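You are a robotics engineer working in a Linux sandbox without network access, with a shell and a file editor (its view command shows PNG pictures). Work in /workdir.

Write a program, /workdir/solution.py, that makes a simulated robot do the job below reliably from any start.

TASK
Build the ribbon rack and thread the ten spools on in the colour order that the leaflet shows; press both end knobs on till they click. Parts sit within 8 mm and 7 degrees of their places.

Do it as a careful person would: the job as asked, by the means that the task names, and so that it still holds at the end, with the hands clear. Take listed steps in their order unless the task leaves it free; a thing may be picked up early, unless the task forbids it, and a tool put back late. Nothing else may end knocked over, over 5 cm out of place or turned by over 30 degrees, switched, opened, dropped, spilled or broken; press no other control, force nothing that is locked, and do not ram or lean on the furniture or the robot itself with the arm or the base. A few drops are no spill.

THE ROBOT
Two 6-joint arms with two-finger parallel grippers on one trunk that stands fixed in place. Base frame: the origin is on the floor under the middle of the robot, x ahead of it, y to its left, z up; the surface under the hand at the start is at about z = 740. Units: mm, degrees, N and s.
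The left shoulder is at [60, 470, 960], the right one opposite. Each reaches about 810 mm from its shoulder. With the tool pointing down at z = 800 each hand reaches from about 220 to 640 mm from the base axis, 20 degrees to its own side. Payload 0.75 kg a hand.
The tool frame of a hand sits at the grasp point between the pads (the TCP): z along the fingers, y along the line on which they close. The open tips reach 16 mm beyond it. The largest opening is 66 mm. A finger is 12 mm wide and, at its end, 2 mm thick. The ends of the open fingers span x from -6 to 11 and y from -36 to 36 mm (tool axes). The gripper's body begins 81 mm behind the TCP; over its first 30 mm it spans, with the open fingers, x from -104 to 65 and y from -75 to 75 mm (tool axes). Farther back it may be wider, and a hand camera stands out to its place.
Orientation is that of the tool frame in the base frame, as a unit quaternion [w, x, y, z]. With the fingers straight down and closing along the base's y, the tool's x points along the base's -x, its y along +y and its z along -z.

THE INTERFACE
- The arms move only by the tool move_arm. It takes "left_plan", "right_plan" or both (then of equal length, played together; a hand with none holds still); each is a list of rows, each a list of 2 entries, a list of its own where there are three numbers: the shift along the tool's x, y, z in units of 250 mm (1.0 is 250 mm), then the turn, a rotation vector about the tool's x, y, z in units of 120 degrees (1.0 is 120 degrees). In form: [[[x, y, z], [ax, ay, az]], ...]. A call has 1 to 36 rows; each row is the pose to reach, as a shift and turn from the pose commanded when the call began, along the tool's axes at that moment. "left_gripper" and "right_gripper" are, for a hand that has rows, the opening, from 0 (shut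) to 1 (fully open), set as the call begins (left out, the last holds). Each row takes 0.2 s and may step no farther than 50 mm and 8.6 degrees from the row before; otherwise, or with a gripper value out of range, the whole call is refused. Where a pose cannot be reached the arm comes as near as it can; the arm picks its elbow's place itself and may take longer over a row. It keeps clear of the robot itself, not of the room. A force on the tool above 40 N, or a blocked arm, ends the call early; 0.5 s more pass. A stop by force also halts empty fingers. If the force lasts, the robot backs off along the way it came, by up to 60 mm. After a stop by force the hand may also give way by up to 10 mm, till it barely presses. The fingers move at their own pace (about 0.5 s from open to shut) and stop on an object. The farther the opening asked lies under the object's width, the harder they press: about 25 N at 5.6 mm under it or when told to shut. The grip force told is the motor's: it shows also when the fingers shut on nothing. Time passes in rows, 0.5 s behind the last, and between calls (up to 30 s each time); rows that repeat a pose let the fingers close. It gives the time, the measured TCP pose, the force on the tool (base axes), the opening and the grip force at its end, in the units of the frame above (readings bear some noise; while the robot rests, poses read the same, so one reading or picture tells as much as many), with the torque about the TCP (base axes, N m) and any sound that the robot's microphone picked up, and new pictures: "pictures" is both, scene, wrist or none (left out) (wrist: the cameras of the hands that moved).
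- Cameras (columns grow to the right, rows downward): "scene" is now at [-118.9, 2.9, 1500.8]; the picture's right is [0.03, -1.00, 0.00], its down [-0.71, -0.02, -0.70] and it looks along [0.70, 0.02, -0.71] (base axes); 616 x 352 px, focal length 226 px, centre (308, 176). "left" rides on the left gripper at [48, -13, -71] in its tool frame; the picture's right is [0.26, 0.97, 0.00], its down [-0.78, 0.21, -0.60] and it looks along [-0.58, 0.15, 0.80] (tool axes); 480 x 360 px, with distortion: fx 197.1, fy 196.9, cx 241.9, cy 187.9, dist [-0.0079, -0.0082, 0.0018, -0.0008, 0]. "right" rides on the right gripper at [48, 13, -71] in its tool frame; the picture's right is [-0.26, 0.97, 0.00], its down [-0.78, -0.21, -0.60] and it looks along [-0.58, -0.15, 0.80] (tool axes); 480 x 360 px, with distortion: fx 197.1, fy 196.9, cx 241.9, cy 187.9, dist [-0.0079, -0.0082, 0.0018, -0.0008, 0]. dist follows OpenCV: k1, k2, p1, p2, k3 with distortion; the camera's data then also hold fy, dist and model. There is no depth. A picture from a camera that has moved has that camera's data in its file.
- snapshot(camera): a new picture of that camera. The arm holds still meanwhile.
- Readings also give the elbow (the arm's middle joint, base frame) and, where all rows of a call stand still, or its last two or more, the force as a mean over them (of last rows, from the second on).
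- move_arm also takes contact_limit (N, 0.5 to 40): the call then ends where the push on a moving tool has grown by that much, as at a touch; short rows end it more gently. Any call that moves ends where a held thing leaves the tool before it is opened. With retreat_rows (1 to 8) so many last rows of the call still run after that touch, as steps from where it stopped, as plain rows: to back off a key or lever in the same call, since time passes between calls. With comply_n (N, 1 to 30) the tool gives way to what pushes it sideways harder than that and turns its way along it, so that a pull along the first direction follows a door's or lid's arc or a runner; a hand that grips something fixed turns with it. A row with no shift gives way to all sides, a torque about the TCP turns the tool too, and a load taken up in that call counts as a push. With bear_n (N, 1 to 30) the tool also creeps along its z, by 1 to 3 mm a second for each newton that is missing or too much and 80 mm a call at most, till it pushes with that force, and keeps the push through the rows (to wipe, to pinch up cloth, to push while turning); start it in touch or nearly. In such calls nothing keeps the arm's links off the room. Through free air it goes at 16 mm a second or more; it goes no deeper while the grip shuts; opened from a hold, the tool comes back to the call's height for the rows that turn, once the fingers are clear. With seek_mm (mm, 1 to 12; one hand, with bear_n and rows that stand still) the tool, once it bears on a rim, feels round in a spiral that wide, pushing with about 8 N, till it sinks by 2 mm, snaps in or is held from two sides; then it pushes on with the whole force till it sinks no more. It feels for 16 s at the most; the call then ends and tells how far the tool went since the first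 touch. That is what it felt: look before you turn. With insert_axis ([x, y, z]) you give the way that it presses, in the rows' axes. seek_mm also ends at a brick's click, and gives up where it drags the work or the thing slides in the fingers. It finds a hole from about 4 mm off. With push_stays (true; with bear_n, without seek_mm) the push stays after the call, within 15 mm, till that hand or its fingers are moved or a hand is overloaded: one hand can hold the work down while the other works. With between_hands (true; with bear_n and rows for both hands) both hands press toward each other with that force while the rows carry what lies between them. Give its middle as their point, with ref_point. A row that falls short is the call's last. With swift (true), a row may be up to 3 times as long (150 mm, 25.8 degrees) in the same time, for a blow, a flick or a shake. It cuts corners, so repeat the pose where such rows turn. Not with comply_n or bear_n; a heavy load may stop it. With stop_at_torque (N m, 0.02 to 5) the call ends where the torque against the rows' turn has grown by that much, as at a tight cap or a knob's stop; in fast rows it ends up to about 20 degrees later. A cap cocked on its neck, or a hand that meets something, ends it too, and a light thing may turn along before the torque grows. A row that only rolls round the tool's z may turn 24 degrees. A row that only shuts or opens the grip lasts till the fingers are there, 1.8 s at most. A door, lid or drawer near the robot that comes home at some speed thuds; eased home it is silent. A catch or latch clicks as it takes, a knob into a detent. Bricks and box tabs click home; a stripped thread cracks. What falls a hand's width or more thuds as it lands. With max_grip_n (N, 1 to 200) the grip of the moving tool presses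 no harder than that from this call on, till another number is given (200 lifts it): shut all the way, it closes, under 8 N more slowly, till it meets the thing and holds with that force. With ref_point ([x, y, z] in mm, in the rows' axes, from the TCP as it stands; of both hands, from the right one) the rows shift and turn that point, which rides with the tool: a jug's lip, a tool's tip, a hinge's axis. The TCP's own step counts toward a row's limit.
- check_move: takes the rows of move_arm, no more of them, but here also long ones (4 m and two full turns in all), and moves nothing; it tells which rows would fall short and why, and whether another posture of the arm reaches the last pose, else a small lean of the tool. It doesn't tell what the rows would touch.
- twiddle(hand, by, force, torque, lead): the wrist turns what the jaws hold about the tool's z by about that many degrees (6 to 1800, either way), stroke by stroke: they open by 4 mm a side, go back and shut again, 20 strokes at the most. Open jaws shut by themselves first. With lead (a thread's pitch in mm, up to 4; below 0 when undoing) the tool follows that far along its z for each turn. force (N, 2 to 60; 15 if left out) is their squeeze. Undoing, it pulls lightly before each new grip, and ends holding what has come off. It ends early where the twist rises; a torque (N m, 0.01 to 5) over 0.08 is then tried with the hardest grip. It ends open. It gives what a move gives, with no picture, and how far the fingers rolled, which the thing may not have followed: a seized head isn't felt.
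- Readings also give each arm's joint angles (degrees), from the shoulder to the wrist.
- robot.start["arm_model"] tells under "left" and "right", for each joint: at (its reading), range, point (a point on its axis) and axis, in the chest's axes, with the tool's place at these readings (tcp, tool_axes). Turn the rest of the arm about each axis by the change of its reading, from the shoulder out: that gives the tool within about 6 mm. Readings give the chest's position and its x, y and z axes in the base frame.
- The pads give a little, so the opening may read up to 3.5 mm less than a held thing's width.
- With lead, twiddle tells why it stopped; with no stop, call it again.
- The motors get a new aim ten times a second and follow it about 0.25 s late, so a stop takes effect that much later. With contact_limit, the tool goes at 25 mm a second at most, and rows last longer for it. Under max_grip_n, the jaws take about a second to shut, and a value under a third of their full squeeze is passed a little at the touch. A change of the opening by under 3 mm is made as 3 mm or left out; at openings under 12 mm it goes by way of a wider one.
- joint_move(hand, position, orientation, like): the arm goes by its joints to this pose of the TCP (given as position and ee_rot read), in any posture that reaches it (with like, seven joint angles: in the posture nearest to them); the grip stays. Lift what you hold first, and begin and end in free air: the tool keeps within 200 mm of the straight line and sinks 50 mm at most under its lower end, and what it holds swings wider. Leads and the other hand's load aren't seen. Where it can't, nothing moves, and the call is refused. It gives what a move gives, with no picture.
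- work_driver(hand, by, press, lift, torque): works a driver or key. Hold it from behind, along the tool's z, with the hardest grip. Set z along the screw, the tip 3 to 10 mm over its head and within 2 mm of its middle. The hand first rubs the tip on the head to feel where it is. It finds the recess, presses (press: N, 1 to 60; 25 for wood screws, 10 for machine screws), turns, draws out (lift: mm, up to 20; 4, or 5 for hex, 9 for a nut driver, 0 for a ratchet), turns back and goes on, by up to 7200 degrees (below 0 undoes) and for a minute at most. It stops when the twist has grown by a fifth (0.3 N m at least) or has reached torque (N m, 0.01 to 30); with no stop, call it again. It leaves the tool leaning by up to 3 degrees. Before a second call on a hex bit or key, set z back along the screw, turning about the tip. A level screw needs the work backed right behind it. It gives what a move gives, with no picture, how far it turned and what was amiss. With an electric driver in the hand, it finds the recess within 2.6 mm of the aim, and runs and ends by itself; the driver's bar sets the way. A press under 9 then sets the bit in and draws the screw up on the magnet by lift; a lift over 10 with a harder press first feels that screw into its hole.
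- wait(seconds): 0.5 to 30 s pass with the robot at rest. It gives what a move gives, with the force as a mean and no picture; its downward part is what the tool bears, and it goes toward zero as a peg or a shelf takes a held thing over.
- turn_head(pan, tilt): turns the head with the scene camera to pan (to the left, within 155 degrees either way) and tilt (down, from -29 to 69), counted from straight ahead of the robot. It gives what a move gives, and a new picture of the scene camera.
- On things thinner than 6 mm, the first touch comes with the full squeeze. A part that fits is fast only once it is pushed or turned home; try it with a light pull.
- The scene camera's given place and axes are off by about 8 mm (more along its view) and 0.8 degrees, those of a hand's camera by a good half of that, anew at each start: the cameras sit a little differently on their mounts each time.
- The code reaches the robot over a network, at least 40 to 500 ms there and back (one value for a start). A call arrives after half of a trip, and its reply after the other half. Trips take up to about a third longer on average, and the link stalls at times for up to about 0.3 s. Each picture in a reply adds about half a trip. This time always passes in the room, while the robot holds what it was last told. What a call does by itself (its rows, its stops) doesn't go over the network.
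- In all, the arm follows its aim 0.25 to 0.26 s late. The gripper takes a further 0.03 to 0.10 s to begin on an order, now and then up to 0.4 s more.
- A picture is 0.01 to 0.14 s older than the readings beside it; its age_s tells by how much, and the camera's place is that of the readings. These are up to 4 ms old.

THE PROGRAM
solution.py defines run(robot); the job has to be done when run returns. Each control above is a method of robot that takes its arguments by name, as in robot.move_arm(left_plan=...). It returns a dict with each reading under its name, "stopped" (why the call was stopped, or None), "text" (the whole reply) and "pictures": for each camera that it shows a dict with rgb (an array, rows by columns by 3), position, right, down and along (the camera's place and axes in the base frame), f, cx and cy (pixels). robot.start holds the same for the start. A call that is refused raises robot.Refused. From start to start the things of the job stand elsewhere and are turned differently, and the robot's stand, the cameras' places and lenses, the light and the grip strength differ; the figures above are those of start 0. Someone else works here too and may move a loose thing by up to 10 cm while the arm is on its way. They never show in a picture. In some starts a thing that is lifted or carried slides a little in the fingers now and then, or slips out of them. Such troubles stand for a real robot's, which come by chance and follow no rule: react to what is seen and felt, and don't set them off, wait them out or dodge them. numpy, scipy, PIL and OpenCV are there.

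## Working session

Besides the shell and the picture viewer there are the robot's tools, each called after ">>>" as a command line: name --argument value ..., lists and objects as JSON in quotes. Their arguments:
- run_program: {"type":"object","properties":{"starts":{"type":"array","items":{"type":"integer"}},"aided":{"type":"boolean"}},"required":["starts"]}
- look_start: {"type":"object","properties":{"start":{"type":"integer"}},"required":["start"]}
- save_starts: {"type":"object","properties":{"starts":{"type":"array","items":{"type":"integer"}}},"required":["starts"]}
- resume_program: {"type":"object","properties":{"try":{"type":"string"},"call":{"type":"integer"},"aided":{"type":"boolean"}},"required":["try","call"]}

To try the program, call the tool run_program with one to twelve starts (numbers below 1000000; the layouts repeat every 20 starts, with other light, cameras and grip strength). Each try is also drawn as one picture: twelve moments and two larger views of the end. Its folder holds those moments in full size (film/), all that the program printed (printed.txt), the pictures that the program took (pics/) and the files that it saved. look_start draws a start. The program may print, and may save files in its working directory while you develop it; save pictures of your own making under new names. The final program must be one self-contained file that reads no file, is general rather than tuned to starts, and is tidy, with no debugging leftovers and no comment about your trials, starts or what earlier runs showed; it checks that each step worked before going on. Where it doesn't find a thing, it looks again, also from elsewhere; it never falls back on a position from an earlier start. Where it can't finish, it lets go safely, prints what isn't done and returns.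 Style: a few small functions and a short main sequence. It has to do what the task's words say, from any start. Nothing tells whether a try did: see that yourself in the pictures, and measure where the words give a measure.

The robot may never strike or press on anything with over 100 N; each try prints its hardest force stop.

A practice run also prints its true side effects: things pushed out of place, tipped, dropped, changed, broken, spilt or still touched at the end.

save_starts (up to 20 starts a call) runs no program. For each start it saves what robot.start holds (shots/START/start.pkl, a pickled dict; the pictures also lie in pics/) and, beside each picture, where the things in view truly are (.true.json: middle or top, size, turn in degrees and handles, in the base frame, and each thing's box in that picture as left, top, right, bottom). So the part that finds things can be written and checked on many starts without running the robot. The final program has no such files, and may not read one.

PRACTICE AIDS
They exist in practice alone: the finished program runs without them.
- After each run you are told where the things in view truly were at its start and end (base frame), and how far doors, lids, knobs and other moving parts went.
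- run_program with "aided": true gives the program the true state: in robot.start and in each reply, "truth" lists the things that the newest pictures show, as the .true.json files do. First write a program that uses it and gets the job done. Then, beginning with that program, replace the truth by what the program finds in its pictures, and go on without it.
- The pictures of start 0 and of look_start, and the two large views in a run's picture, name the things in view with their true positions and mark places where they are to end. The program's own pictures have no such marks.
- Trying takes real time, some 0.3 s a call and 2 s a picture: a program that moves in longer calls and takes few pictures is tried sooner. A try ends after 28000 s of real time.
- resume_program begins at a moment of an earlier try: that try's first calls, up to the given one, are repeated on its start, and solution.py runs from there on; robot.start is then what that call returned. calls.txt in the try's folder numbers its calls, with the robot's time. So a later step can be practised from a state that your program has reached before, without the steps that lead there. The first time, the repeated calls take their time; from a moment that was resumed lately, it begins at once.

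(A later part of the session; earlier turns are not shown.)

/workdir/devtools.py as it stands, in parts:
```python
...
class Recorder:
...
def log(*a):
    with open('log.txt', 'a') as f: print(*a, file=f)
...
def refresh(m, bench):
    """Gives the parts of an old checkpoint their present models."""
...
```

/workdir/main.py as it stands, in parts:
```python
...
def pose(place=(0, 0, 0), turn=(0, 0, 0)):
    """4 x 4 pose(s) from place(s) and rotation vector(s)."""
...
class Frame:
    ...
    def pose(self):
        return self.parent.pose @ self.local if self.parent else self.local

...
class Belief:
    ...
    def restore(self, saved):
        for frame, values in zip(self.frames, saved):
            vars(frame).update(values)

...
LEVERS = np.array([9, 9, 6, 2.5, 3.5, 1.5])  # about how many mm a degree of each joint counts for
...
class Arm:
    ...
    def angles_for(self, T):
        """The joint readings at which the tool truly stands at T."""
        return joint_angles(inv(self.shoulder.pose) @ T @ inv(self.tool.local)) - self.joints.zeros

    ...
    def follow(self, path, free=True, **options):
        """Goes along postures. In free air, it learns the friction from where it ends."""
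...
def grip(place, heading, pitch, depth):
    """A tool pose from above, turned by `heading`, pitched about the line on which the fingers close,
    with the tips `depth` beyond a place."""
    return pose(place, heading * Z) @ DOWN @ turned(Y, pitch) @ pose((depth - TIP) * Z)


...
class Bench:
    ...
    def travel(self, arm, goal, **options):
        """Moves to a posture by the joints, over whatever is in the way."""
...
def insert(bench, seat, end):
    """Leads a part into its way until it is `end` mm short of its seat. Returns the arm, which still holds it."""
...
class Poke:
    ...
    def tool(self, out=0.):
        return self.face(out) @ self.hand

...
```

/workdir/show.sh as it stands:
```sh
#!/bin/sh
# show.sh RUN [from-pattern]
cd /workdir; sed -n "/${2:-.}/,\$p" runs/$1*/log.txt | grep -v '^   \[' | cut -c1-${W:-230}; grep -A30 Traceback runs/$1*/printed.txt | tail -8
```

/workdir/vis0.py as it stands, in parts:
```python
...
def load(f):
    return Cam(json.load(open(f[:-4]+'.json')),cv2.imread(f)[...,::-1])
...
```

View /workdir/view/a.jpg

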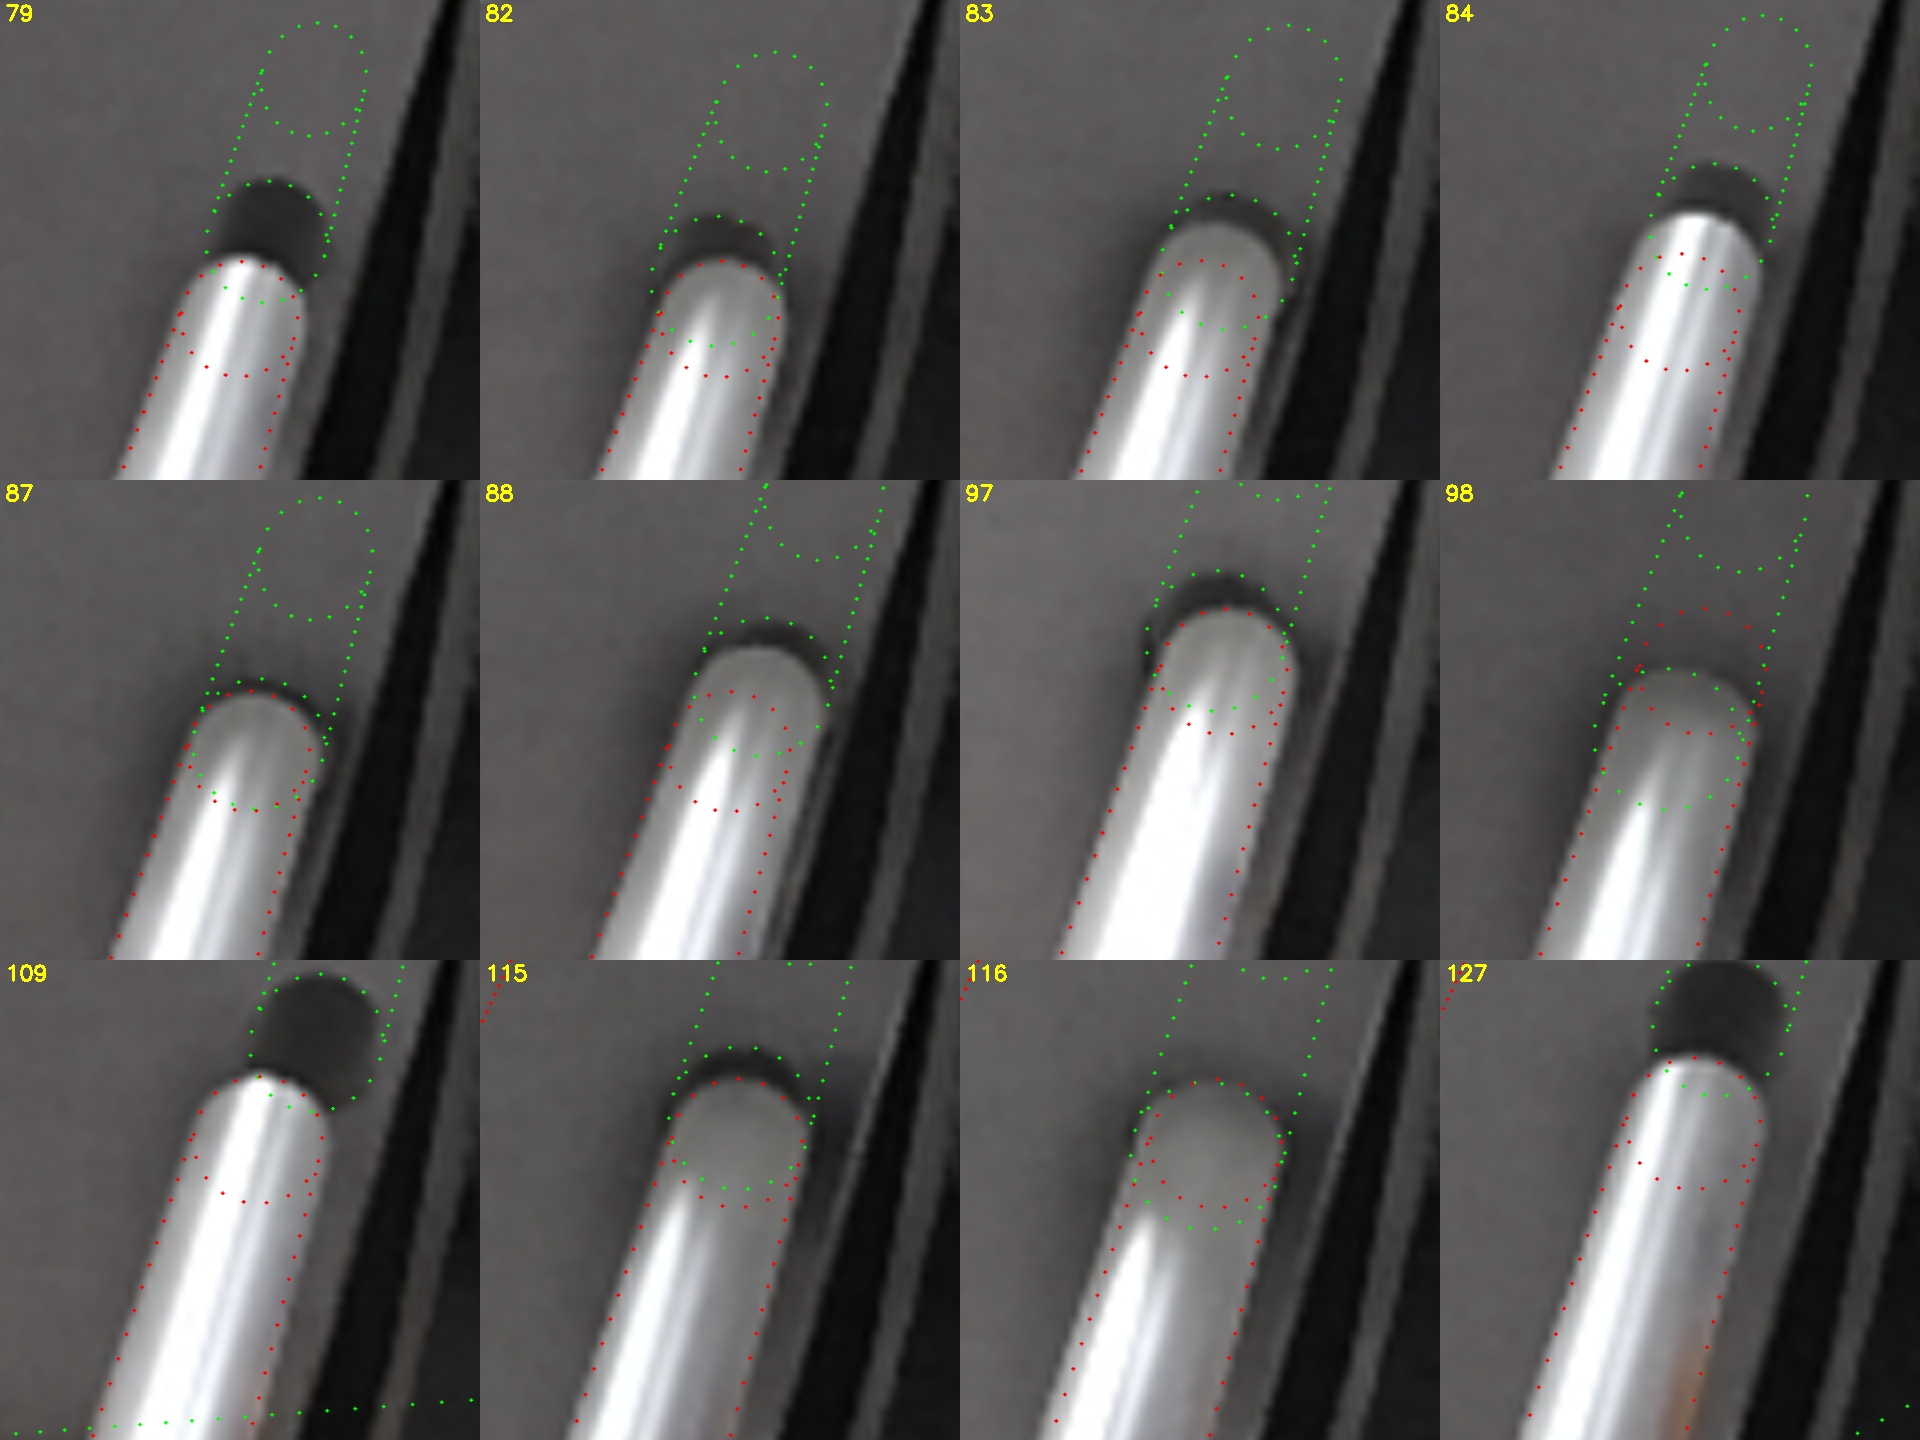

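```bash
cd /workdir && W=150 ./show.sh 031_start8 fit_rod | grep -v 'camera\|checkpoint\|grasp\|== pick\|choose' | sed 's/np.float64//g; s/array//g; s/ base \[[^]]*\]//' | awk '/advance to 13|advance to 7/{next} {print}' | head -220
```

```text
##### fit_rod rod 43 time 105.6
  [32-32] confirm ('rod', True, ([-133.55,   21.54,   18.32,   -0.16,    0.  ,    0.12]))
  advance to -10: at [-11.62   0.75   0.1 ] F [-10.3   5.2  -0.3]
  [45-57] feed 66: left 48.9
  [60-60] confirm ('rod', True, ([ 42.24, 160.56,  68.98,  -0.45,   0.  ,   0.63]))
== push home rod
  [61-61] confirm ('rod', True, ([ 42.23, 163.27,  67.76,  -0.59,  -0.  ,   0.64]))
  [61-64] approach ('left', (0.8), ([ 0.02, -0.72, -0.7 ]), ([0.43, 4.86, 0.18]))
  [64-78] feed 147: left 1.3
  [60-83] push_home 0.3
##### fit_rod rod -43 time 199.7
  [84-84] confirm ('rod', True, ([-189.58,   21.64,   18.39,   -0.13,   -0.  ,   -0.04]))
  advance to -10: at [-8.96  1.07  0.15] F [-5.1  4.5  0.3]
  [92-101] feed 69: left 1.3
  [104-104] confirm ('rod', True, ([-43.48, 113.52,  68.97,  -0.07,  -0.  ,   0.21]))
== push home rod
  [105-105] confirm ('rod', True, ([-43.3 , 114.22,  68.27,  -0.3 ,  -0.  ,   0.14]))
  [105-108] approach ('left', (0.8), ([ 0.01, -0.71, -0.7 ]), ([-0.62,  4.73, -0.23]))
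  [108-117] feed 97: left 1.0
  [104-122] push_home 0.4
##### fit_spool rod red spool time 280.2
  [124-124] confirm ('red spool', True, ([  78.66, -319.52,   23.2 ,    0.29,    0.  ,   -0.17]))
  advance to -10: at [-8.08  0.73  0.46] F [ -8.4 -10.2   1.7]
  [132-134] feed 20: left 0.6
  [134-136] borne True
  [139-139] confirm ('red spool', True, ([  -0.32, -152.44,   -3.28,   -0.67,   -0.  ,    0.38]))
##### fit_spool rod blue spool time 323.9
  [140-140] confirm ('blue spool', True, ([  -4.05, -263.19,   23.51,   -0.09,   -0.  ,    0.23]))
  advance to -10: at [-9.03  1.65  0.25] F [-12.3 -10.6   1.1]
  [148-150] feed 19: left 1.8
  [150-152] borne True
  [155-155] confirm ('blue spool', True, ([  -0.03, -149.25,   -3.29,    0.42,   -0.  ,   -0.05]))
##### fit_spool rod orange spool time 358.6
  [157-157] confirm ('orange spool', True, ([-170.11, -206.97,   23.86,   -0.24,   -0.  ,   -0.12]))
  advance to -10: at [-7.75  0.79  1.72] F [  8.  -13.   -3.8]
  [166-168] feed 20: left -0.2
  [168-170] borne True
  [173-173] confirm ('orange spool', True, ([   0.21, -155.18,   -3.23,    0.65,   -0.  ,    0.09]))
##### fit_spool rod purple spool time 405.6
  [175-175] confirm ('purple spool', True, ([ -87.04, -319.23,   23.82,    0.07,   -0.  ,    0.11]))
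  advance to -10: at [-9.16  1.2   0.43] F [-12.  -11.5   1.6]
  [184-186] feed 19: left 0.0
  [186-188] borne True
  [191-191] confirm ('purple spool', True, ([   0.33, -153.93,   -3.28,    0.22,   -0.  ,    0.41]))
##### fit_spool rod yellow spool time 448.9
  [192-192] confirm ('yellow spool', True, ([  -4.  , -319.12,   23.94,   -0.14,    0.  ,    0.11]))
  advance to -10: at [-10.38   0.69   0.18] F [-11.2 -13.4   0.7]
  [200-202] feed 18: left 0.2
  [202-204] borne True
  [207-207] confirm ('yellow spool', True, ([   0.09, -151.67,   -3.3 ,    0.38,   -0.  ,    0.12]))
##### fit_spool rod pink spool time 482.0
  [208-208] confirm ('pink spool', True, ([  78.93, -263.13,   23.93,    0.28,    0.01,   -0.11]))
  advance to -10: at [-9.06  2.48  0.09] F [-12.1 -11.9   2. ]
  [219-221] feed 19: left 1.3
  [221-223] borne True
  [226-226] confirm ('pink spool', True, ([   0.2 , -152.78,   -3.31,   -0.19,    0.  ,   -0.12]))
##### fit_spool rod green spool time 516.9
  [228-228] confirm ('green spool', True, ([-170.01, -319.12,   23.99,   -0.09,   -0.  ,   -0.02]))
  advance to -10: at [-8.1   1.2   0.42] F [-10.3 -11.4   1.6]
  [238-240] feed 20: left 1.1
  [240-242] borne True
  [245-245] confirm ('green spool', True, ([   0.05, -153.87,   -3.3 ,    0.31,    0.  ,   -0.11]))
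##### fit_spool rod grey spool time 568.3
  [246-246] confirm ('grey spool', True, ([ -87.06, -207.07,   23.83,    0.02,   -0.  ,    0.09]))
  advance to -10: at [-9.33  0.9   0.25] F [-12.6 -11.8   0.9]
  [254-256] feed 19: left 0.7
  [256-258] borne True
  [261-261] confirm ('grey spool', True, ([  -0.08, -153.43,   -3.33,   -0.01,    0.  ,    0.81]))
##### fit_spool rod teal spool time 608.6
  [263-263] confirm ('teal spool', True, ([ -87.01, -263.08,   24.01,   -0.01,   -0.  ,    0.15]))
  advance to -10: at [-9.18  1.    0.23] F [-10.7 -13.4   1.4]
  [274-276] feed 19: left 0.6
  [276-278] borne True
  [281-281] confirm ('teal spool', True, ([  -0.18, -155.37,   -3.32,    0.38,   -0.  ,    0.73]))
##### fit_spool rod black spool time 659.2
  [282-282] confirm ('black spool', True, ([-170.03, -263.14,   23.96,   -0.1 ,    0.  ,    0.07]))
  advance to -10: at [-9.7   0.62  0.2 ] F [ -8.9 -13.1   1.6]
  [291-293] feed 18: left 0.1
  [293-295] borne True
  [298-298] confirm ('black spool', True, ([   0.04, -150.38,   -3.29,   -0.4 ,   -0.  ,   -0.3 ]))
##### fit_tie time 697.6
== push home rod
  [300-300] confirm ('rod', True, ([43.04, 22.87, 69.62,  0.93,  0.  ,  0.15]))
  [300-303] approach ('left', (0.8), ([ 0.  , -0.69, -0.73]), ([ 0.85,  5.06, -0.83]))
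  [303-304] feed 6: left 3.9
  [298-309] push_home 1.3
== push home rod
  [310-311] confirm ('rod', False, ([-42.93,  23.08,  69.67,   1.07,  -0.01,  -0.42]))
  [312-315] approach ('left', (0.8), ([-0.  , -0.68, -0.73]), ([ 0.81,  4.27, -0.1 ]))
  [315-316] feed 6: left 3.5
  [309-321] push_home 1.5
  [323-323] confirm ('tie bar', True, ([-103.17,  152.33,   15.82,    0.52,   -0.32, -104.34]))
  advance to -10: at [-9.31  1.34  0.14] F [  8.9 -13.8  -3.5]
  [332-334] feed 13: left 2.2
  [334-336] borne True
  [339-339] confirm ('tie bar', True, ([  -0.95, -131.97,   64.15,   -2.53,   -0.62,   -0.04]))
##### fit_knob rod knob time 798.6
== push home rod
  [340-340] confirm ('rod', True, ([43.15, 22.39, 69.82,  1.17, -0.  , -0.25]))
  [340-343] approach ('left', (0.8), ([-0.  , -0.68, -0.73]), ([-0.29,  5.47, -1.1 ]))
  [343-344] feed 6: left 1.4
  [339-349] push_home 0.6
  [350-350] confirm ('knob', True, ([-150.24,  109.6 ,   11.75,   -0.43,    0.  ,    0.09]))
== hand over knob
  [355-366] hand_over right
  advance to -7: at [-6.15  1.84  0.22] F [-13.3 -14.1   0.3]
  [371-372] feed 9: left 1.8
  [372-374] borne True
  [377-377] confirm ('knob', True, ([   0.39, -168.44,   -2.19,   -0.44,    0.  ,   -0.38]))
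  [378-378] confirm ('rod', True, ([43.  , 22.95, 69.76,  1.01,  0.  ,  0.05]))
  [379-379] confirm ('knob', True, ([  -0.08, -168.64,   -1.11,    0.14,    0.  ,    0.23]))
  [379-382] approach ('left', (0.8), ([ 0.  , -0.68, -0.73]), ([0.62, 4.49, 0.24]))
  [382-385] approach ('right', (1.1), ([-0.01,  0.73, -0.68]), ([-1.12,  4.81, -0.47]))
  [386] together '' (([ 4.9,  2.3, -0.8]), ([-0.97, -1.68, -1.4 ])) (([-10.2,  -9.7,   0.9]), ([-0.52,  1.34, -3.04]))
  [387] together '' (([ 4.6,  4.9, -1.4]), ([-2.16, -1.56, -0.12])) (([ 2.8, -5.1, -0.3]), ([ 1.97,  4.17, -4.09]))
  [388] together '' (([ 5.1,  7.6, -4. ]), ([-3.09, -1.  ,  1.07])) (([12. , -0.6, -2.1]), ([ 1.24,  6.11, -3.85]))
  [389] together '' (([ 2.8,  9.7, -2.6]), ([-4.02,  0.88,  1.94])) (([14. , -4. , -5.5]), ([ 0.09,  5.41, -2.43]))
  [390] move_arm {} None :: heard: snap
  [390] together 'snap' (([-0.8, 13.1, -2.2]), ([-3.83,  2.48,  2.38])) (([11.3, -5.8, -6.7]), ([-1.33,  3.42, -0.03]))
  [391] together '' (([-0.3,  7.4, -2.2]), ([-3.18,  1.76,  1.09])) (([ 6.7, -3.7, -4.3]), ([-1.68,  1.97,  0.19]))
  [392] together '' (([ 4.1, -0.1, -0.5]), ([ 1.35, -0.98, -0.95])) (([-3.1, -0.7,  0.3]), ([ 0.42, -2.45,  0.2 ]))
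  [385-392] squeeze True
##### fit_knob rod knob time 958.8
== push home rod
  [401-402] confirm ('rod', False, ([-43.  ,  22.36,  69.7 ,   0.98,  -0.  ,  -0.04]))
  [403-406] approach ('left', (0.8), ([ 0.  , -0.68, -0.73]), ([-0.1 ,  4.52, -0.53]))
  [406-407] feed 6: left 1.2
  [398-412] push_home 0.5
  [414-414] confirm ('knob', True, ([-150.34,  172.35,   12.1 ,   -0.84,   -0.01,    0.47]))
  advance to -7: at [-6.41  1.37  0.51] F [ 11.  -15.4  -3.1]
  [423-425] feed 9: left 1.8
  [425-427] borne True
  [430-430] confirm ('knob', True, ([  -0.02, -168.65,   -1.56,   -1.74,   -0.04,   -0.73]))
  [431-431] confirm ('rod', True, ([-42.76,  23.28,  69.88,   1.41,  -0.01,  -0.57]))
  [432-432] confirm ('knob', True, ([  -0.2 , -168.74,   -0.8 ,   -1.38,   -0.04,   -0.13]))
  [432-435] approach ('left', (0.8), ([-0.01, -0.68, -0.73]), ([1.58, 4.88, 0.07]))
  [435-438] approach ('right', (1.1), ([ 0.01,  0.72, -0.7 ]), ([-0.31,  3.99, -0.08]))
  [439] together '' (([ 3.3,  3.1, -1.4]), ([-1.05, -0.99, -0.96])) (([-6. , -8.4,  0. ]), ([-0.1 ,  0.62, -1.48]))
  [440] together '' (([ 2.5,  5.4, -0.3]), ([-0.83, -1.77, -0.76])) (([ -4.1, -10.9,   0.1]), ([-1.09,  0.65, -2.68]))
  [441] together '' (([ 7.8,  6.8, -2.2]), ([-1.03, -2.3 , -0.45])) (([ -6.1, -12.9,   0.2]), ([-3.  , -1.18, -3.98]))
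  [442] move_arm {} None :: heard: snap
  [442] together 'snap' (([ 7.2,  9.8, -4.2]), ([-1.25, -1.82, -0.24])) (([  1.6, -10.5,   1. ]), ([-6.1 , -3.95, -5.4 ]))
  [443] together '' (([ 5.2,  5.4, -1.3]), ([-1.46, -1.82, -0.31])) (([-3.5, -8.7,  1.1]), ([-5.88, -3.54, -5.34]))
  [444] together '' (([-3.1,  0.7, -1.4]), ([-0.29,  1.52,  0.61])) (([-0.2, -0.3, -0.4]), ([-3.01, -0.4 , -0.55]))
  [438-444] squeeze True
END 452 1113.0
```

```bash
cd /workdir && cat > t39.py <<'E'
from devtools import *
from main import *
for run in ('031_start8','031_start0'):
    L=pickle.load(open(f'runs/{run}/lags.pkl','rb'))
    for side in ('left','right'):
        l=[x for x in L if x[0]==side]
        rows=[]
        for a,b in zip(l,l[1:]):
            _,before,aim,cmd,q,d,moved,ok,n=b
            _,before0,aim0,cmd0,q0,d0,moved0,ok0,n0=a
            size=norm((aim-before)*LEVERS)
            if abs(before-q0).max()>.05 or size>15 or norm((aim-q)*LEVERS)>6 or norm((aim0-q0)*LEVERS)>6: continue
            same=(d==d0)&moved&moved0
            rows.append((np.where(same,(cmd-q)-(cmd0-q0),np.nan),np.where(moved&(d==d0),aim-q,np.nan),np.where(moved&(d!=d0),aim-q,np.nan),np.where(~moved,aim-q,np.nan)))
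        if len(rows)<5: continue
        rows=np.array(rows)
        print(run,side,len(rows))
        for k,name in enumerate(('lag change','miss same dir','miss reversed','miss unmoved')):
            print('  ',name,np.sqrt(np.nanmean(rows[:,k]**2,0)),np.isfinite(rows[:,k]).sum(0))
E
python t39.py 2>/dev/null
```

```text
031_start8 left 46
   lag change [0.18 0.16 0.2  0.23 0.22 0.26] [31 31 32 28 35 20]
   miss same dir [0.21 0.13 0.16 0.24 0.23 0.18] [31 32 33 30 36 21]
   miss reversed [0.1  0.06 0.23 0.04 0.45 0.21] [5 7 8 1 3 7]
   miss unmoved [0.06 0.17 0.31 0.17 0.16 0.15] [10  7  5 15  7 18]
031_start8 right 27
   lag change [0.1  0.19 0.33 0.33 0.24 0.4 ] [13 20 15  7 11  7]
   miss same dir [0.08 0.19 0.19 0.29 0.19 0.34] [14 20 16  9 11  7]
   miss reversed [0.09 0.16 0.33 0.31 0.25 0.31] [ 4  6  8  8 14  4]
   miss unmoved [0.06 0.09 0.1  0.32 0.22 0.3 ] [ 9  1  3 10  2 16]
031_start0 left 32
   lag change [0.12 0.13 0.22 0.36 0.21 0.41] [24 25 21 12 27 19]
   miss same dir [0.12 0.1  0.18 0.23 0.21 0.25] [24 26 23 14 27 20]
   miss reversed [0.09 0.15 0.17 0.22 0.13 0.18] [6 4 6 8 4 6]
   miss unmoved [0.09 0.04 0.08 0.16 0.17 0.13] [ 2  2  3 10  1  6]
```

```bash
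cd /workdir && cat > solution.py <<'E'
import sys; sys.path.insert(0, '/workdir')
from devtools import *
import main as m
from main import *
def run(robot):
    rec = Recorder(robot)
    bench = refresh(m, restore('031_start0/ck_step015.pkl', rec))
    arm = bench.left
    for x, step, reps in ((-43, 2, 1), (43, 3, 1), (43, 1, 1), (-43, 2, 3)):
        T0 = bench.kit.pose @ pose((x, 170, 190)) @ grip(0 * X, -90, 0, 16)
        bench.travel(arm, arm.angles_for(pose(15 * Y) @ T0))
        log('line', x, step, reps)
        for k in range(16):
            T = pose(-k * step * Y) @ T0
            arm.follow([arm.angles_for(T)] * reps)
            tip = pose(-125 * X)
            log(k, 'tip', ((arm.tool.pose @ tip) - (T @ tip))[:3, 3], 'miss', arm.angles - arm.aim, 'lag', arm.command - arm.angles, arm.direction * arm.moved, np.array(rec.reply['left_joint angles'])[[0,1,3,4,5,6]])
    log(rec.reply['left_ee_rot'], rec.reply['left_position'])
E
```

```text
(no output)
```

>>> resume_program --try "031_start0" --call 15

```text
start 0: the program ran to its end; ended at 160 s after 68 calls; force stops 0; side effects: none; picture: runs/032_start0/film.png
truly, at the start (base frame, mm): white upright middle [480.0, 251.0, 797.0], turned -90.0 degrees; headed rod middle [342.0, 104.0, 767.0], turned 0.0 degrees; blue ribbon spool middle [471.0, -105.0, 772.0], turned 0.0 degrees; purple ribbon spool middle [388.0, -161.0, 772.0], turned 0.0 degrees; pink ribbon spool middle [554.0, -105.0, 772.0], turned 0.0 degrees; grey ribbon spool middle [388.0, -49.0, 772.0], turned 0.0 degrees; black ribbon spool middle [305.0, -105.0, 772.0], turned 0.0 degrees; headed rod middle [286.0, 104.0, 767.0], turned 0.0 degrees; red ribbon spool middle [554.0, -161.0, 772.0], turned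 0.0 degrees; orange ribbon spool middle [305.0, -49.0, 772.0], turned 0.0 degrees; yellow ribbon spool middle [471.0, -161.0, 772.0], turned 0.0 degrees; green ribbon spool middle [305.0, -161.0, 772.0], turned 0.0 degrees; teal ribbon spool middle [388.0, -105.0, 772.0], turned 0.0 degrees; white tie bar middle [400.0, 340.0, 765.0], turned 35.0 degrees; brown end knob middle [325.0, 330.0, 761.0], turned 0.0 degrees; brown end knob middle [325.0, 267.0, 761.0], turned 0.0 degrees
truly, at the end (base frame, mm): white upright middle [480.0, 251.0, 797.0], turned -90.0 degrees; headed rod middle [342.0, 104.0, 767.0], turned 0.0 degrees; blue ribbon spool middle [471.0, -105.0, 772.0], turned 0.0 degrees; purple ribbon spool middle [388.0, -161.0, 772.0], turned 0.0 degrees; pink ribbon spool middle [554.0, -105.0, 772.0], turned 0.0 degrees; grey ribbon spool middle [388.0, -49.0, 772.0], turned 0.0 degrees; black ribbon spool middle [305.0, -105.0, 772.0], turned 0.0 degrees; headed rod middle [286.0, 104.0, 767.0], turned 0.0 degrees; red ribbon spool middle [554.0, -161.0, 772.0], turned 0.0 degrees; orange ribbon spool middle [305.0, -49.0, 772.0], turned 0.0 degrees; yellow ribbon spool middle [471.0, -161.0, 772.0], turned 0.0 degrees; green ribbon spool middle [305.0, -161.0, 772.0], turned 0.0 degrees; teal ribbon spool middle [388.0, -105.0, 772.0], turned 0.0 degrees; white tie bar middle [400.0, 340.0, 765.0], turned 35.0 degrees; brown end knob middle [325.0, 330.0, 761.0], turned 0.0 degrees; brown end knob middle [325.0, 267.0, 761.0], turned 0.0 degrees
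```

```bash
cd /workdir && cat runs/032*/log.txt | cut -c1-210
```

```text
line -43 2 1
0 tip [-0.56  0.07 -0.15] miss [-0.08 -0.02  0.    0.14  0.1  -0.02] lag [-0.21 -0.34 -0.95 -0.04  0.06 -0.27] [-1  1 -1  0  1 -1] [ 20.2  12.2  97.6   1.3  72.2 -73.5]
1 tip [ 1.19  0.62 -0.42] miss [ 0.05  0.24 -0.35  0.19  0.29 -0.07] lag [-0.3  -0.59 -0.6  -0.09 -0.19  0.05] [-1  1 -1  0  0  0] [ 20.3  12.5  97.2   1.3  72.3 -73.3]
2 tip [0.   0.22 0.28] miss [ 0.11  0.06 -0.1  -0.14  0.1   0.25] lag [-0.38 -1.66 -0.1  -0.12 -0.11 -0.01] [-1 -1  1 -1 -1  0] [ 20.6  12.5  97.2   1.6  72.3 -73.3]
3 tip [ 0.17 -0.55  0.31] miss [-0.05 -0.   -0.04  0.01 -0.11  0.05] lag [-0.26 -0.45 -0.78 -0.27  0.04 -0.34] [-1  1 -1  0  0 -1] [ 20.9  12.5  97.2   1.5  72.1 -72.9]
4 tip [-0.44 -0.16  0.4 ] miss [-0.01 -0.04  0.01 -0.06  0.04  0.11] lag [-0.29 -0.4  -0.81 -0.21  0.09 -0.41] [-1  1 -1  0  1 -1] [ 21.2  12.6  97.    1.5  72.2 -72.7]
5 tip [0.32 0.1  0.67] miss [ 0.04 -0.08  0.01 -0.01 -0.09  0.06] lag [-0.33 -0.35 -0.82 -0.26  0.17 -0.39] [-1  1 -1  0  0 -1] [ 21.4  12.8  96.7   1.5  72.3 -72.4]
6 tip [-0.3   0.59  0.44] miss [ 0.12 -0.16  0.21 -0.13 -0.17  0.18] lag [-0.43 -0.24 -1.02 -0.14  0.29 -0.52] [-1  1 -1  0  1 -1] [ 21.6  12.8  96.7   1.5  72.3 -72.2]
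7 tip [-1.2   0.15 -0.4 ] miss [-0.02 -0.09  0.22 -0.04 -0.04  0.1 ] lag [-0.34 -0.24 -1.12 -0.23  0.21 -0.49] [-1  1 -1  0  1 -1] [ 22.   12.9  96.7   1.5  72.3 -71.8]
8 tip [-0.17  0.51 -0.04] miss [ 0.07 -0.18  0.32 -0.04 -0.32  0.02] lag [-0.42 -0.12 -1.3  -0.23  0.42 -0.44] [-1  1 -1  0  0 -1] [ 22.1  13.1  96.4   1.6  72.3 -71.6]
9 tip [ 0.15 -0.55 -0.01] miss [-0.03 -0.    0.06 -0.05 -0.24  0.09] lag [-0.35 -0.22 -1.17 -0.22  0.42 -0.24] [-1  1 -1  0  1  0] [ 22.5  13.4  95.9   1.6  72.4 -71.4]
10 tip [-0.27 -1.17 -0.01] miss [-0.1   0.06 -0.03 -0.12 -0.08  0.04] lag [-0.27 -0.28 -1.11 -0.15  0.31 -0.46] [-1  1 -1  0  1 -1] [ 22.9  13.5  95.8   1.6  72.5 -71. ]
11 tip [ 0.21 -1.02 -0.23] miss [-0.1   0.1  -0.07 -0.02 -0.13  0.01] lag [-0.23 -0.35 -1.05 -0.26  0.38 -0.17] [-1  1 -1  0  1  0] [ 23.   13.8  95.5   1.6  72.5 -70.8]
12 tip [ 0.17 -0.43  1.05] miss [-0.01  0.   -0.19 -0.09  0.23 -0.06] lag [-0.28 -0.4  -0.91 -0.19  0.05  0.15] [-1  0 -1  0  1  0] [ 23.2  13.8  95.2   1.6  72.9 -70.5]
13 tip [-1.16 -0.15 -0.02] miss [-0.03  0.   -0.01 -0.05  0.15  0.23] lag [-0.25 -0.29 -0.88 -0.23 -0.18  0.11] [-1  1  0  0 -1  0] [ 23.5  13.9  95.2   1.6  72.9 -70.5]
14 tip [ 0.68 -0.61  1.07] miss [-0.07 -0.   -0.2  -0.    0.19 -0.3 ] lag [-0.2  -0.28 -0.82 -0.28 -0.29 -0.13] [-1  1 -1  0  0 -1] [ 23.8  14.1  94.8   1.5  72.9 -69.6]
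15 tip [ 0.62 -0.86  0.94] miss [-0.11 -0.17  0.1   0.   -0.22 -0.43] lag [-0.13 -0.12 -0.91 -0.28  0.05  0.25] [-1  1  0  0  0  0] [ 24.1  14.1  94.8   1.5  72.7 -69.4]
line 43 3 1
0 tip [-0.13 -0.21 -0.6 ] miss [-0.03  0.27 -0.37  0.02  0.43  0.03] lag [-0.19 -0.56 -0.68  0.11 -0.2  -0.39] [-1  1 -1  1  1 -1] [ 16.6  27.8  73.7   1.5  80.8 -77.1]
1 tip [ 0.81  1.04 -0.34] miss [ 0.04  0.08 -0.17  0.25  0.13 -0.1 ] lag [-0.24 -2.01 -0.57 -0.12 -0.21 -0.26] [-1 -1  0  0 -1 -1] [ 16.9  27.7  73.7   1.2  80.6 -76.7]
2 tip [1.5  0.5  0.35] miss [ 0.16  0.15 -0.25 -0.13 -0.05  0.17] lag [-0.38 -0.56 -0.65 -0.09 -0.15 -0.2 ] [-1  1 -1 -1  0  0] [ 17.1  27.9  73.3   1.6  80.5 -76.6]
3 tip [-0.22 -0.73 -0.07] miss [ 0.01  0.16 -0.18 -0.24  0.18  0.12] lag [-0.3  -0.77 -0.62  0.01 -0.05 -0.45] [-1  0 -1  0  1 -1] [ 17.6  28.2  73.    1.7  80.8 -76.1]
4 tip [0.73 1.64 0.86] miss [ 0.19  0.01 -0.21  0.01  0.33 -0.  ] lag [-0.48 -0.81 -0.53  0.12 -0.34 -0.36] [-1  0 -1  1  0 -1] [ 17.7  28.2  72.7   1.5  81.1 -75.8]
5 tip [-0.15 -0.24 -1.18] miss [-0.12 -0.05  0.24  0.19 -0.18 -0.34] lag [-0.24 -0.41 -0.89 -0.06  0.07 -0.03] [-1  1 -1  0 -1 -1] [ 18.4  28.4  72.7   1.3  80.8 -75.2]
6 tip [-0.69  0.43 -1.59] miss [-0.05  0.09  0.04  0.19  0.13 -0.03] lag [-0.27 -0.54 -0.79 -0.38 -0.05 -0.  ] [-1  1 -1 -1  1  0] [ 18.6  28.7  72.2   1.3  81.2 -75.2]
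7 tip [ 0.17 -0.21 -0.25] miss [ 0.04  0.03  0.07 -0.14 -0.19  0.12] lag [-0.34 -0.51 -0.84 -0.1   0.13 -0.4 ] [-1  1 -1 -1  0 -1] [ 18.8  28.9  71.9   1.6  81.1 -75. ]
8 tip [-0.03  0.36 -0.05] miss [ 0.1   0.11 -0.14 -0.14  0.18  0.17] lag [-0.41 -0.6  -0.66 -0.1  -0.14 -0.48] [-1  1 -1  0  1 -1] [ 19.1  29.2  71.3   1.6  81.5 -74.8]
9 tip [-0.27 -0.59 -0.4 ] miss [-0.01  0.14 -0.11 -0.16  0.11  0.06] lag [-0.35 -0.67 -0.64 -0.09 -0.22 -0.41] [-1  1 -1  0  0 -1] [ 19.5  29.4  71.    1.7  81.6 -74.3]
10 tip [-0.91 -0.83 -0.18] miss [-0.03 -0.05  0.21 -0.23 -0.13  0.05] lag [-0.32 -0.54 -0.91 -0.02 -0.13 -0.42] [-1  1 -1  0  0 -1] [ 19.9  29.4  70.9   1.7  81.6 -73.8]
11 tip [-0.73  1.05  0.27] miss [ 0.16 -0.3   0.53 -0.18 -0.37  0.23] lag [-0.5  -0.27 -1.32  0.31  0.36 -0.61] [-1  1 -1  1  1 -1] [ 20.   29.5  70.8   1.7  81.6 -73.7]
12 tip [ 0.22 -0.26 -0.36] miss [-0.13 -0.14  0.24  0.27 -0.35 -0.21] lag [-0.28 -0.31 -1.25 -0.1   0.44 -0.22] [-1  1 -1  1  1 -1] [ 20.7  29.9  70.1   1.2  81.8 -73. ]
13 tip [ 0.43 -0.68  1.02] miss [-0.03  0.04 -0.24 -0.05  0.09  0.  ] lag [-0.32 -0.44 -0.87 -0.16  0.09 -0.12] [-1  1 -1 -1  1  0] [ 20.8  30.2  69.4   1.6  82.2 -72.9]
14 tip [ 0.69 -0.41  0.46] miss [ 0.07  0.21 -0.38 -0.22  0.26  0.03] lag [-0.41 -0.62 -0.64  0.01 -0.25 -0.42] [-1  1 -1  0  0 -1] [ 21.1  30.6  68.8   1.6  82.5 -72.6]
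15 tip [ 0.33 -0.04  0.74] miss [ 0.07 -0.06  0.04 -0.18 -0.05 -0.05] lag [-0.43 -0.6  -0.63  0.28 -0.11 -0.34] [-1  0  0  1  0 -1] [ 21.4  30.6  68.8   1.6  82.3 -72.2]
line 43 1 1
0 tip [-2.44  0.2  -0.92] miss [-0.13 -0.46  0.87  0.19 -0.46 -0.08] lag [-0.25 -0.04 -1.71 -0.07  0.61 -0.3 ] [-1  1 -1  0  1 -1] [ 16.7  27.   75.    1.3  79.9 -77.1]
1 tip [-0.82  0.38 -1.53] miss [-0.09  0.1  -0.01  0.26  0.21 -0.06] lag [-0.19 -0.42 -1.1  -0.46  0.06 -0.21] [ 0  1 -1 -1  1  0] [ 16.7  27.6  74.    1.2  80.6 -77. ]
2 tip [-0.44 -0.13 -0.56] miss [ 0.02  0.07  0.02 -0.11  0.03  0.12] lag [-0.19 -0.45 -1.13 -0.15 -0.14 -0.28] [ 0  0 -1 -1 -1  0] [ 16.8  27.6  73.9   1.6  80.4 -77. ]
3 tip [1.21 0.05 1.46] miss [ 0.12 -0.01 -0.16 -0.19 -0.06  0.07] lag [-0.45 -0.43 -0.96 -0.07 -0.09 -0.11] [-1  0 -1  0  0  0] [ 16.8  27.7  73.6   1.6  80.4 -76.9]
4 tip [ 0.82 -0.91  0.66] miss [-0.12  0.03 -0.19  0.21 -0.3   0.24] lag [-0.26 -0.38 -0.82 -0.06  0.11 -0.17] [-1  1  0  1  0  0] [ 17.1  27.7  73.6   1.3  80.2 -76.9]
5 tip [-0.29 -0.58  0.12] miss [-0.04 -0.05  0.1  -0.09 -0.1  -0.03] lag [-0.23 -0.37 -0.29 -0.14  0.32 -0.33] [ 0  0  1 -1  1 -1] [ 17.1  27.7  73.8   1.6  80.3 -76.6]
6 tip [-0.71  0.23  0.05] miss [ 0.06  0.    0.02 -0.18  0.24  0.01] lag [-0.4  -0.37 -1.08 -0.06  0.   -0.26] [-1  1 -1  0  1  0] [ 17.2  27.7  73.7   1.6  80.6 -76.5]
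7 tip [ 0.27 -0.61 -0.49] miss [-0.01  0.16 -0.12 -0.14  0.07 -0.07] lag [-0.35 -0.53 -0.94 -0.09 -0.19 -0.07] [-1  1 -1  0 -1  0] [ 17.4  28.   73.4   1.6  80.6 -76.3]
8 tip [ 1.15 -1.15  1.77] miss [-0.02 -0.08 -0.09 -0.17 -0.24 -0.08] lag [-0.33 -1.84 -0.87 -0.06  0.08  0.06] [-1 -1  0  0  0  0] [ 17.5  27.8  73.4   1.7  80.3 -76.2]
9 tip [-1.09 -0.12 -0.15] miss [-0.04  0.04 -0.06 -0.03  0.32  0.04] lag [-0.31 -0.47 -0.78 -0.2  -0.14  0.05] [-1  1  0  0  1  0] [ 17.6  28.1  73.1   1.5  81.  -76.2]
10 tip [-1.65 -0.03 -0.15] miss [-0.03 -0.01  0.02 -0.03  0.29  0.2 ] lag [-0.3  -0.49 -0.75 -0.2  -0.42 -0.  ] [-1  0  0  0 -1  0] [ 17.7  28.1  73.1   1.5  81.1 -76.2]
11 tip [ 1.77 -0.2   0.3 ] miss [-0.02  0.07 -0.19  0.09 -0.07 -0.37] lag [-0.3  -0.52 -0.83 -0.32 -0.14  0.02] [-1  1 -1  0 -1 -1] [ 17.8  28.2  72.8   1.5  80.6 -75.6]
12 tip [ 1.62 -0.09 -0.21] miss [ 0.11 -0.01  0.19 -0.23 -0.45 -0.26] lag [-0.42 -0.5  -0.42 -0.    0.2   0.01] [-1  0  1  0  0  0] [ 17.8  28.2  73.    1.6  80.4 -75.5]
13 tip [-0.37  0.71 -0.91] miss [-0.   -0.01  0.12  0.15  0.07 -0.12] lag [-0.35 -0.46 -1.06 -0.06  0.03 -0.01] [-1  1 -1  1  1  0] [ 18.   28.3  72.9   1.4  80.9 -75.5]
14 tip [0.92 0.68 0.51] miss [ 0.07 -0.06 -0.01  0.08 -0.12 -0.04] lag [-0.42 -0.41 -0.98  0.01  0.17  0.02] [-1  1 -1  0  0  0] [ 18.1  28.3  72.6   1.3  80.8 -75.5]
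15 tip [0.15 0.27 0.42] miss [ 0.01 -0.11  0.1   0.08 -0.17  0.06] lag [-0.39 -0.33 -1.09  0.01  0.26  0.03] [-1  1 -1  0  1  0] [ 18.2  28.3  72.6   1.3  80.8 -75.5]
line -43 2 3
0 tip [-1.78 -1.03 -0.06] miss [-0.21 -0.11  0.15 -0.    0.08 -0.07] lag [-0.15 -0.29 -1.02 -0.21  0.05 -0.19] [-1  1 -1 -1  1 -1] [ 20.3  12.1  97.8   1.5  72.2 -73.5]
1 tip [ 0.58 -0.07  0.16] miss [-0.01  0.2  -0.37  0.05  0.39 -0.05] lag [-0.27 -0.55 -0.57 -0.26 -0.32  0.05] [-1  1 -1  0  0  0] [ 20.4  12.4  97.3   1.5  72.4 -73.3]
2 tip [ 0.27 -0.59  0.94] miss [ 0.03 -0.02 -0.07 -0.17 -0.11  0.23] lag [-0.31 -1.58 -0.18 -0.04 -0.02  0.04] [-1 -1  1  0 -1  0] [ 20.6  12.4  97.3   1.6  72.1 -73.3]
3 tip [-0.04  0.19  1.06] miss [ 0.12 -0.13  0.07 -0.18 -0.14  0.32] lag [-0.41 -0.31 -0.86 -0.03  0.25 -0.56] [-1  1 -1  0  1 -1] [ 20.8  12.4  97.3   1.6  72.  -73.1]
4 tip [-0.76  0.27  0.25] miss [ 0.12 -0.11  0.21 -0.24 -0.16  0.34] lag [-0.46 -0.27 -1.03  0.03  0.3  -0.66] [-1  1 -1  0  1 -1] [ 21.1  12.5  97.2   1.6  72.  -72.8]
5 tip [-0.22 -0.31 -0.27] miss [-0.11  0.06 -0.09  0.11  0.18 -0.17] lag [-0.28 -0.4  -0.81 -0.05  0.01 -0.24] [-1  1 -1  1  1 -1] [ 21.6  12.8  96.7   1.3  72.4 -72.2]
6 tip [ 0.16  0.46 -1.05] miss [ 0.02  0.12 -0.02  0.1   0.04 -0.04] lag [-0.36 -0.48 -0.85 -0.05  0.09 -0.1 ] [-1  1 -1  0  0  0] [ 21.7  13.   96.6   1.3  72.4 -72. ]
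7 tip [-0.77  0.64 -0.4 ] miss [ 0.   -0.07  0.12  0.16 -0.07  0.25] lag [-0.35 -0.43 -0.99 -0.1   0.13 -0.14] [-1  0 -1  0  0  0] [ 22.   13.1  96.5   1.3  72.3 -71.9]
8 tip [ 0.2   0.9  -0.18] miss [ 0.08  0.02 -0.05  0.15  0.    0.24] lag [-0.44 -0.44 -0.86 -0.1   0.14 -0.61] [-1  1 -1  0  1 -1] [ 22.2  13.3  96.1   1.3  72.6 -71.7]
9 tip [ 1.07  0.85 -0.52] miss [ 0.04  0.15 -0.23  0.23  0.25 -0.23] lag [-0.43 -0.57 -0.67 -0.18 -0.18 -0.19] [-1  1 -1  0  0 -1] [ 22.4  13.5  95.9   1.3  72.7 -71. ]
10 tip [ 0.23 -0.76  1.09] miss [-0.04 -0.06 -0.07 -0.15  0.07 -0.19] lag [-0.36 -0.5  -0.62 -0.06 -0.18  0.02] [-1  0  0 -1 -1  0] [ 22.7  13.5  95.7   1.7  72.7 -70.9]
11 tip [ 0.46 -0.29  0.8 ] miss [ 0.05  0.02 -0.12 -0.15  0.05  0.06] lag [-0.44 -0.5  -0.69 -0.06 -0.22  0.02] [-1  1 -1  0  0  0] [ 22.9  13.7  95.5   1.7  72.7 -70.9]
12 tip [ 1.07 -1.87  1.01] miss [-0.13 -0.11  0.11 -0.14 -0.59 -0.2 ] lag [-0.28 -0.38 -0.87 -0.07  0.35 -0.17] [-1  1 -1  0  0 -1] [ 23.4  13.8  95.3   1.6  72.3 -70.3]
13 tip [-0.2   0.27  0.32] miss [ 0.11 -0.04  0.08 -0.23  0.05  0.06] lag [-0.47 -0.4  -0.88  0.02  0.09 -0.18] [-1  1 -1  0  1  0] [ 23.4  13.9  95.3   1.7  72.8 -70.3]
14 tip [ 0.36 -0.   -0.32] miss [-0.06  0.16 -0.26  0.11  0.4  -0.3 ] lag [-0.35 -0.58 -0.58 -0.08 -0.33 -0.02] [-1  1 -1  1  0 -1] [ 23.8  14.3  94.6   1.4  73.2 -69.7]
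15 tip [ 0.43  0.25 -0.13] miss [-0.04  0.07 -0.16  0.24  0.08  0.01] lag [-0.34 -0.64 -0.46 -0.21 -0.21 -0.07] [-1  0  0  0 -1  0] [ 24.   14.3  94.6   1.3  72.9 -69.7]
[-0.011, 0.727, 0.686, -0.016] [432.0, 299.5, 939.3]
```

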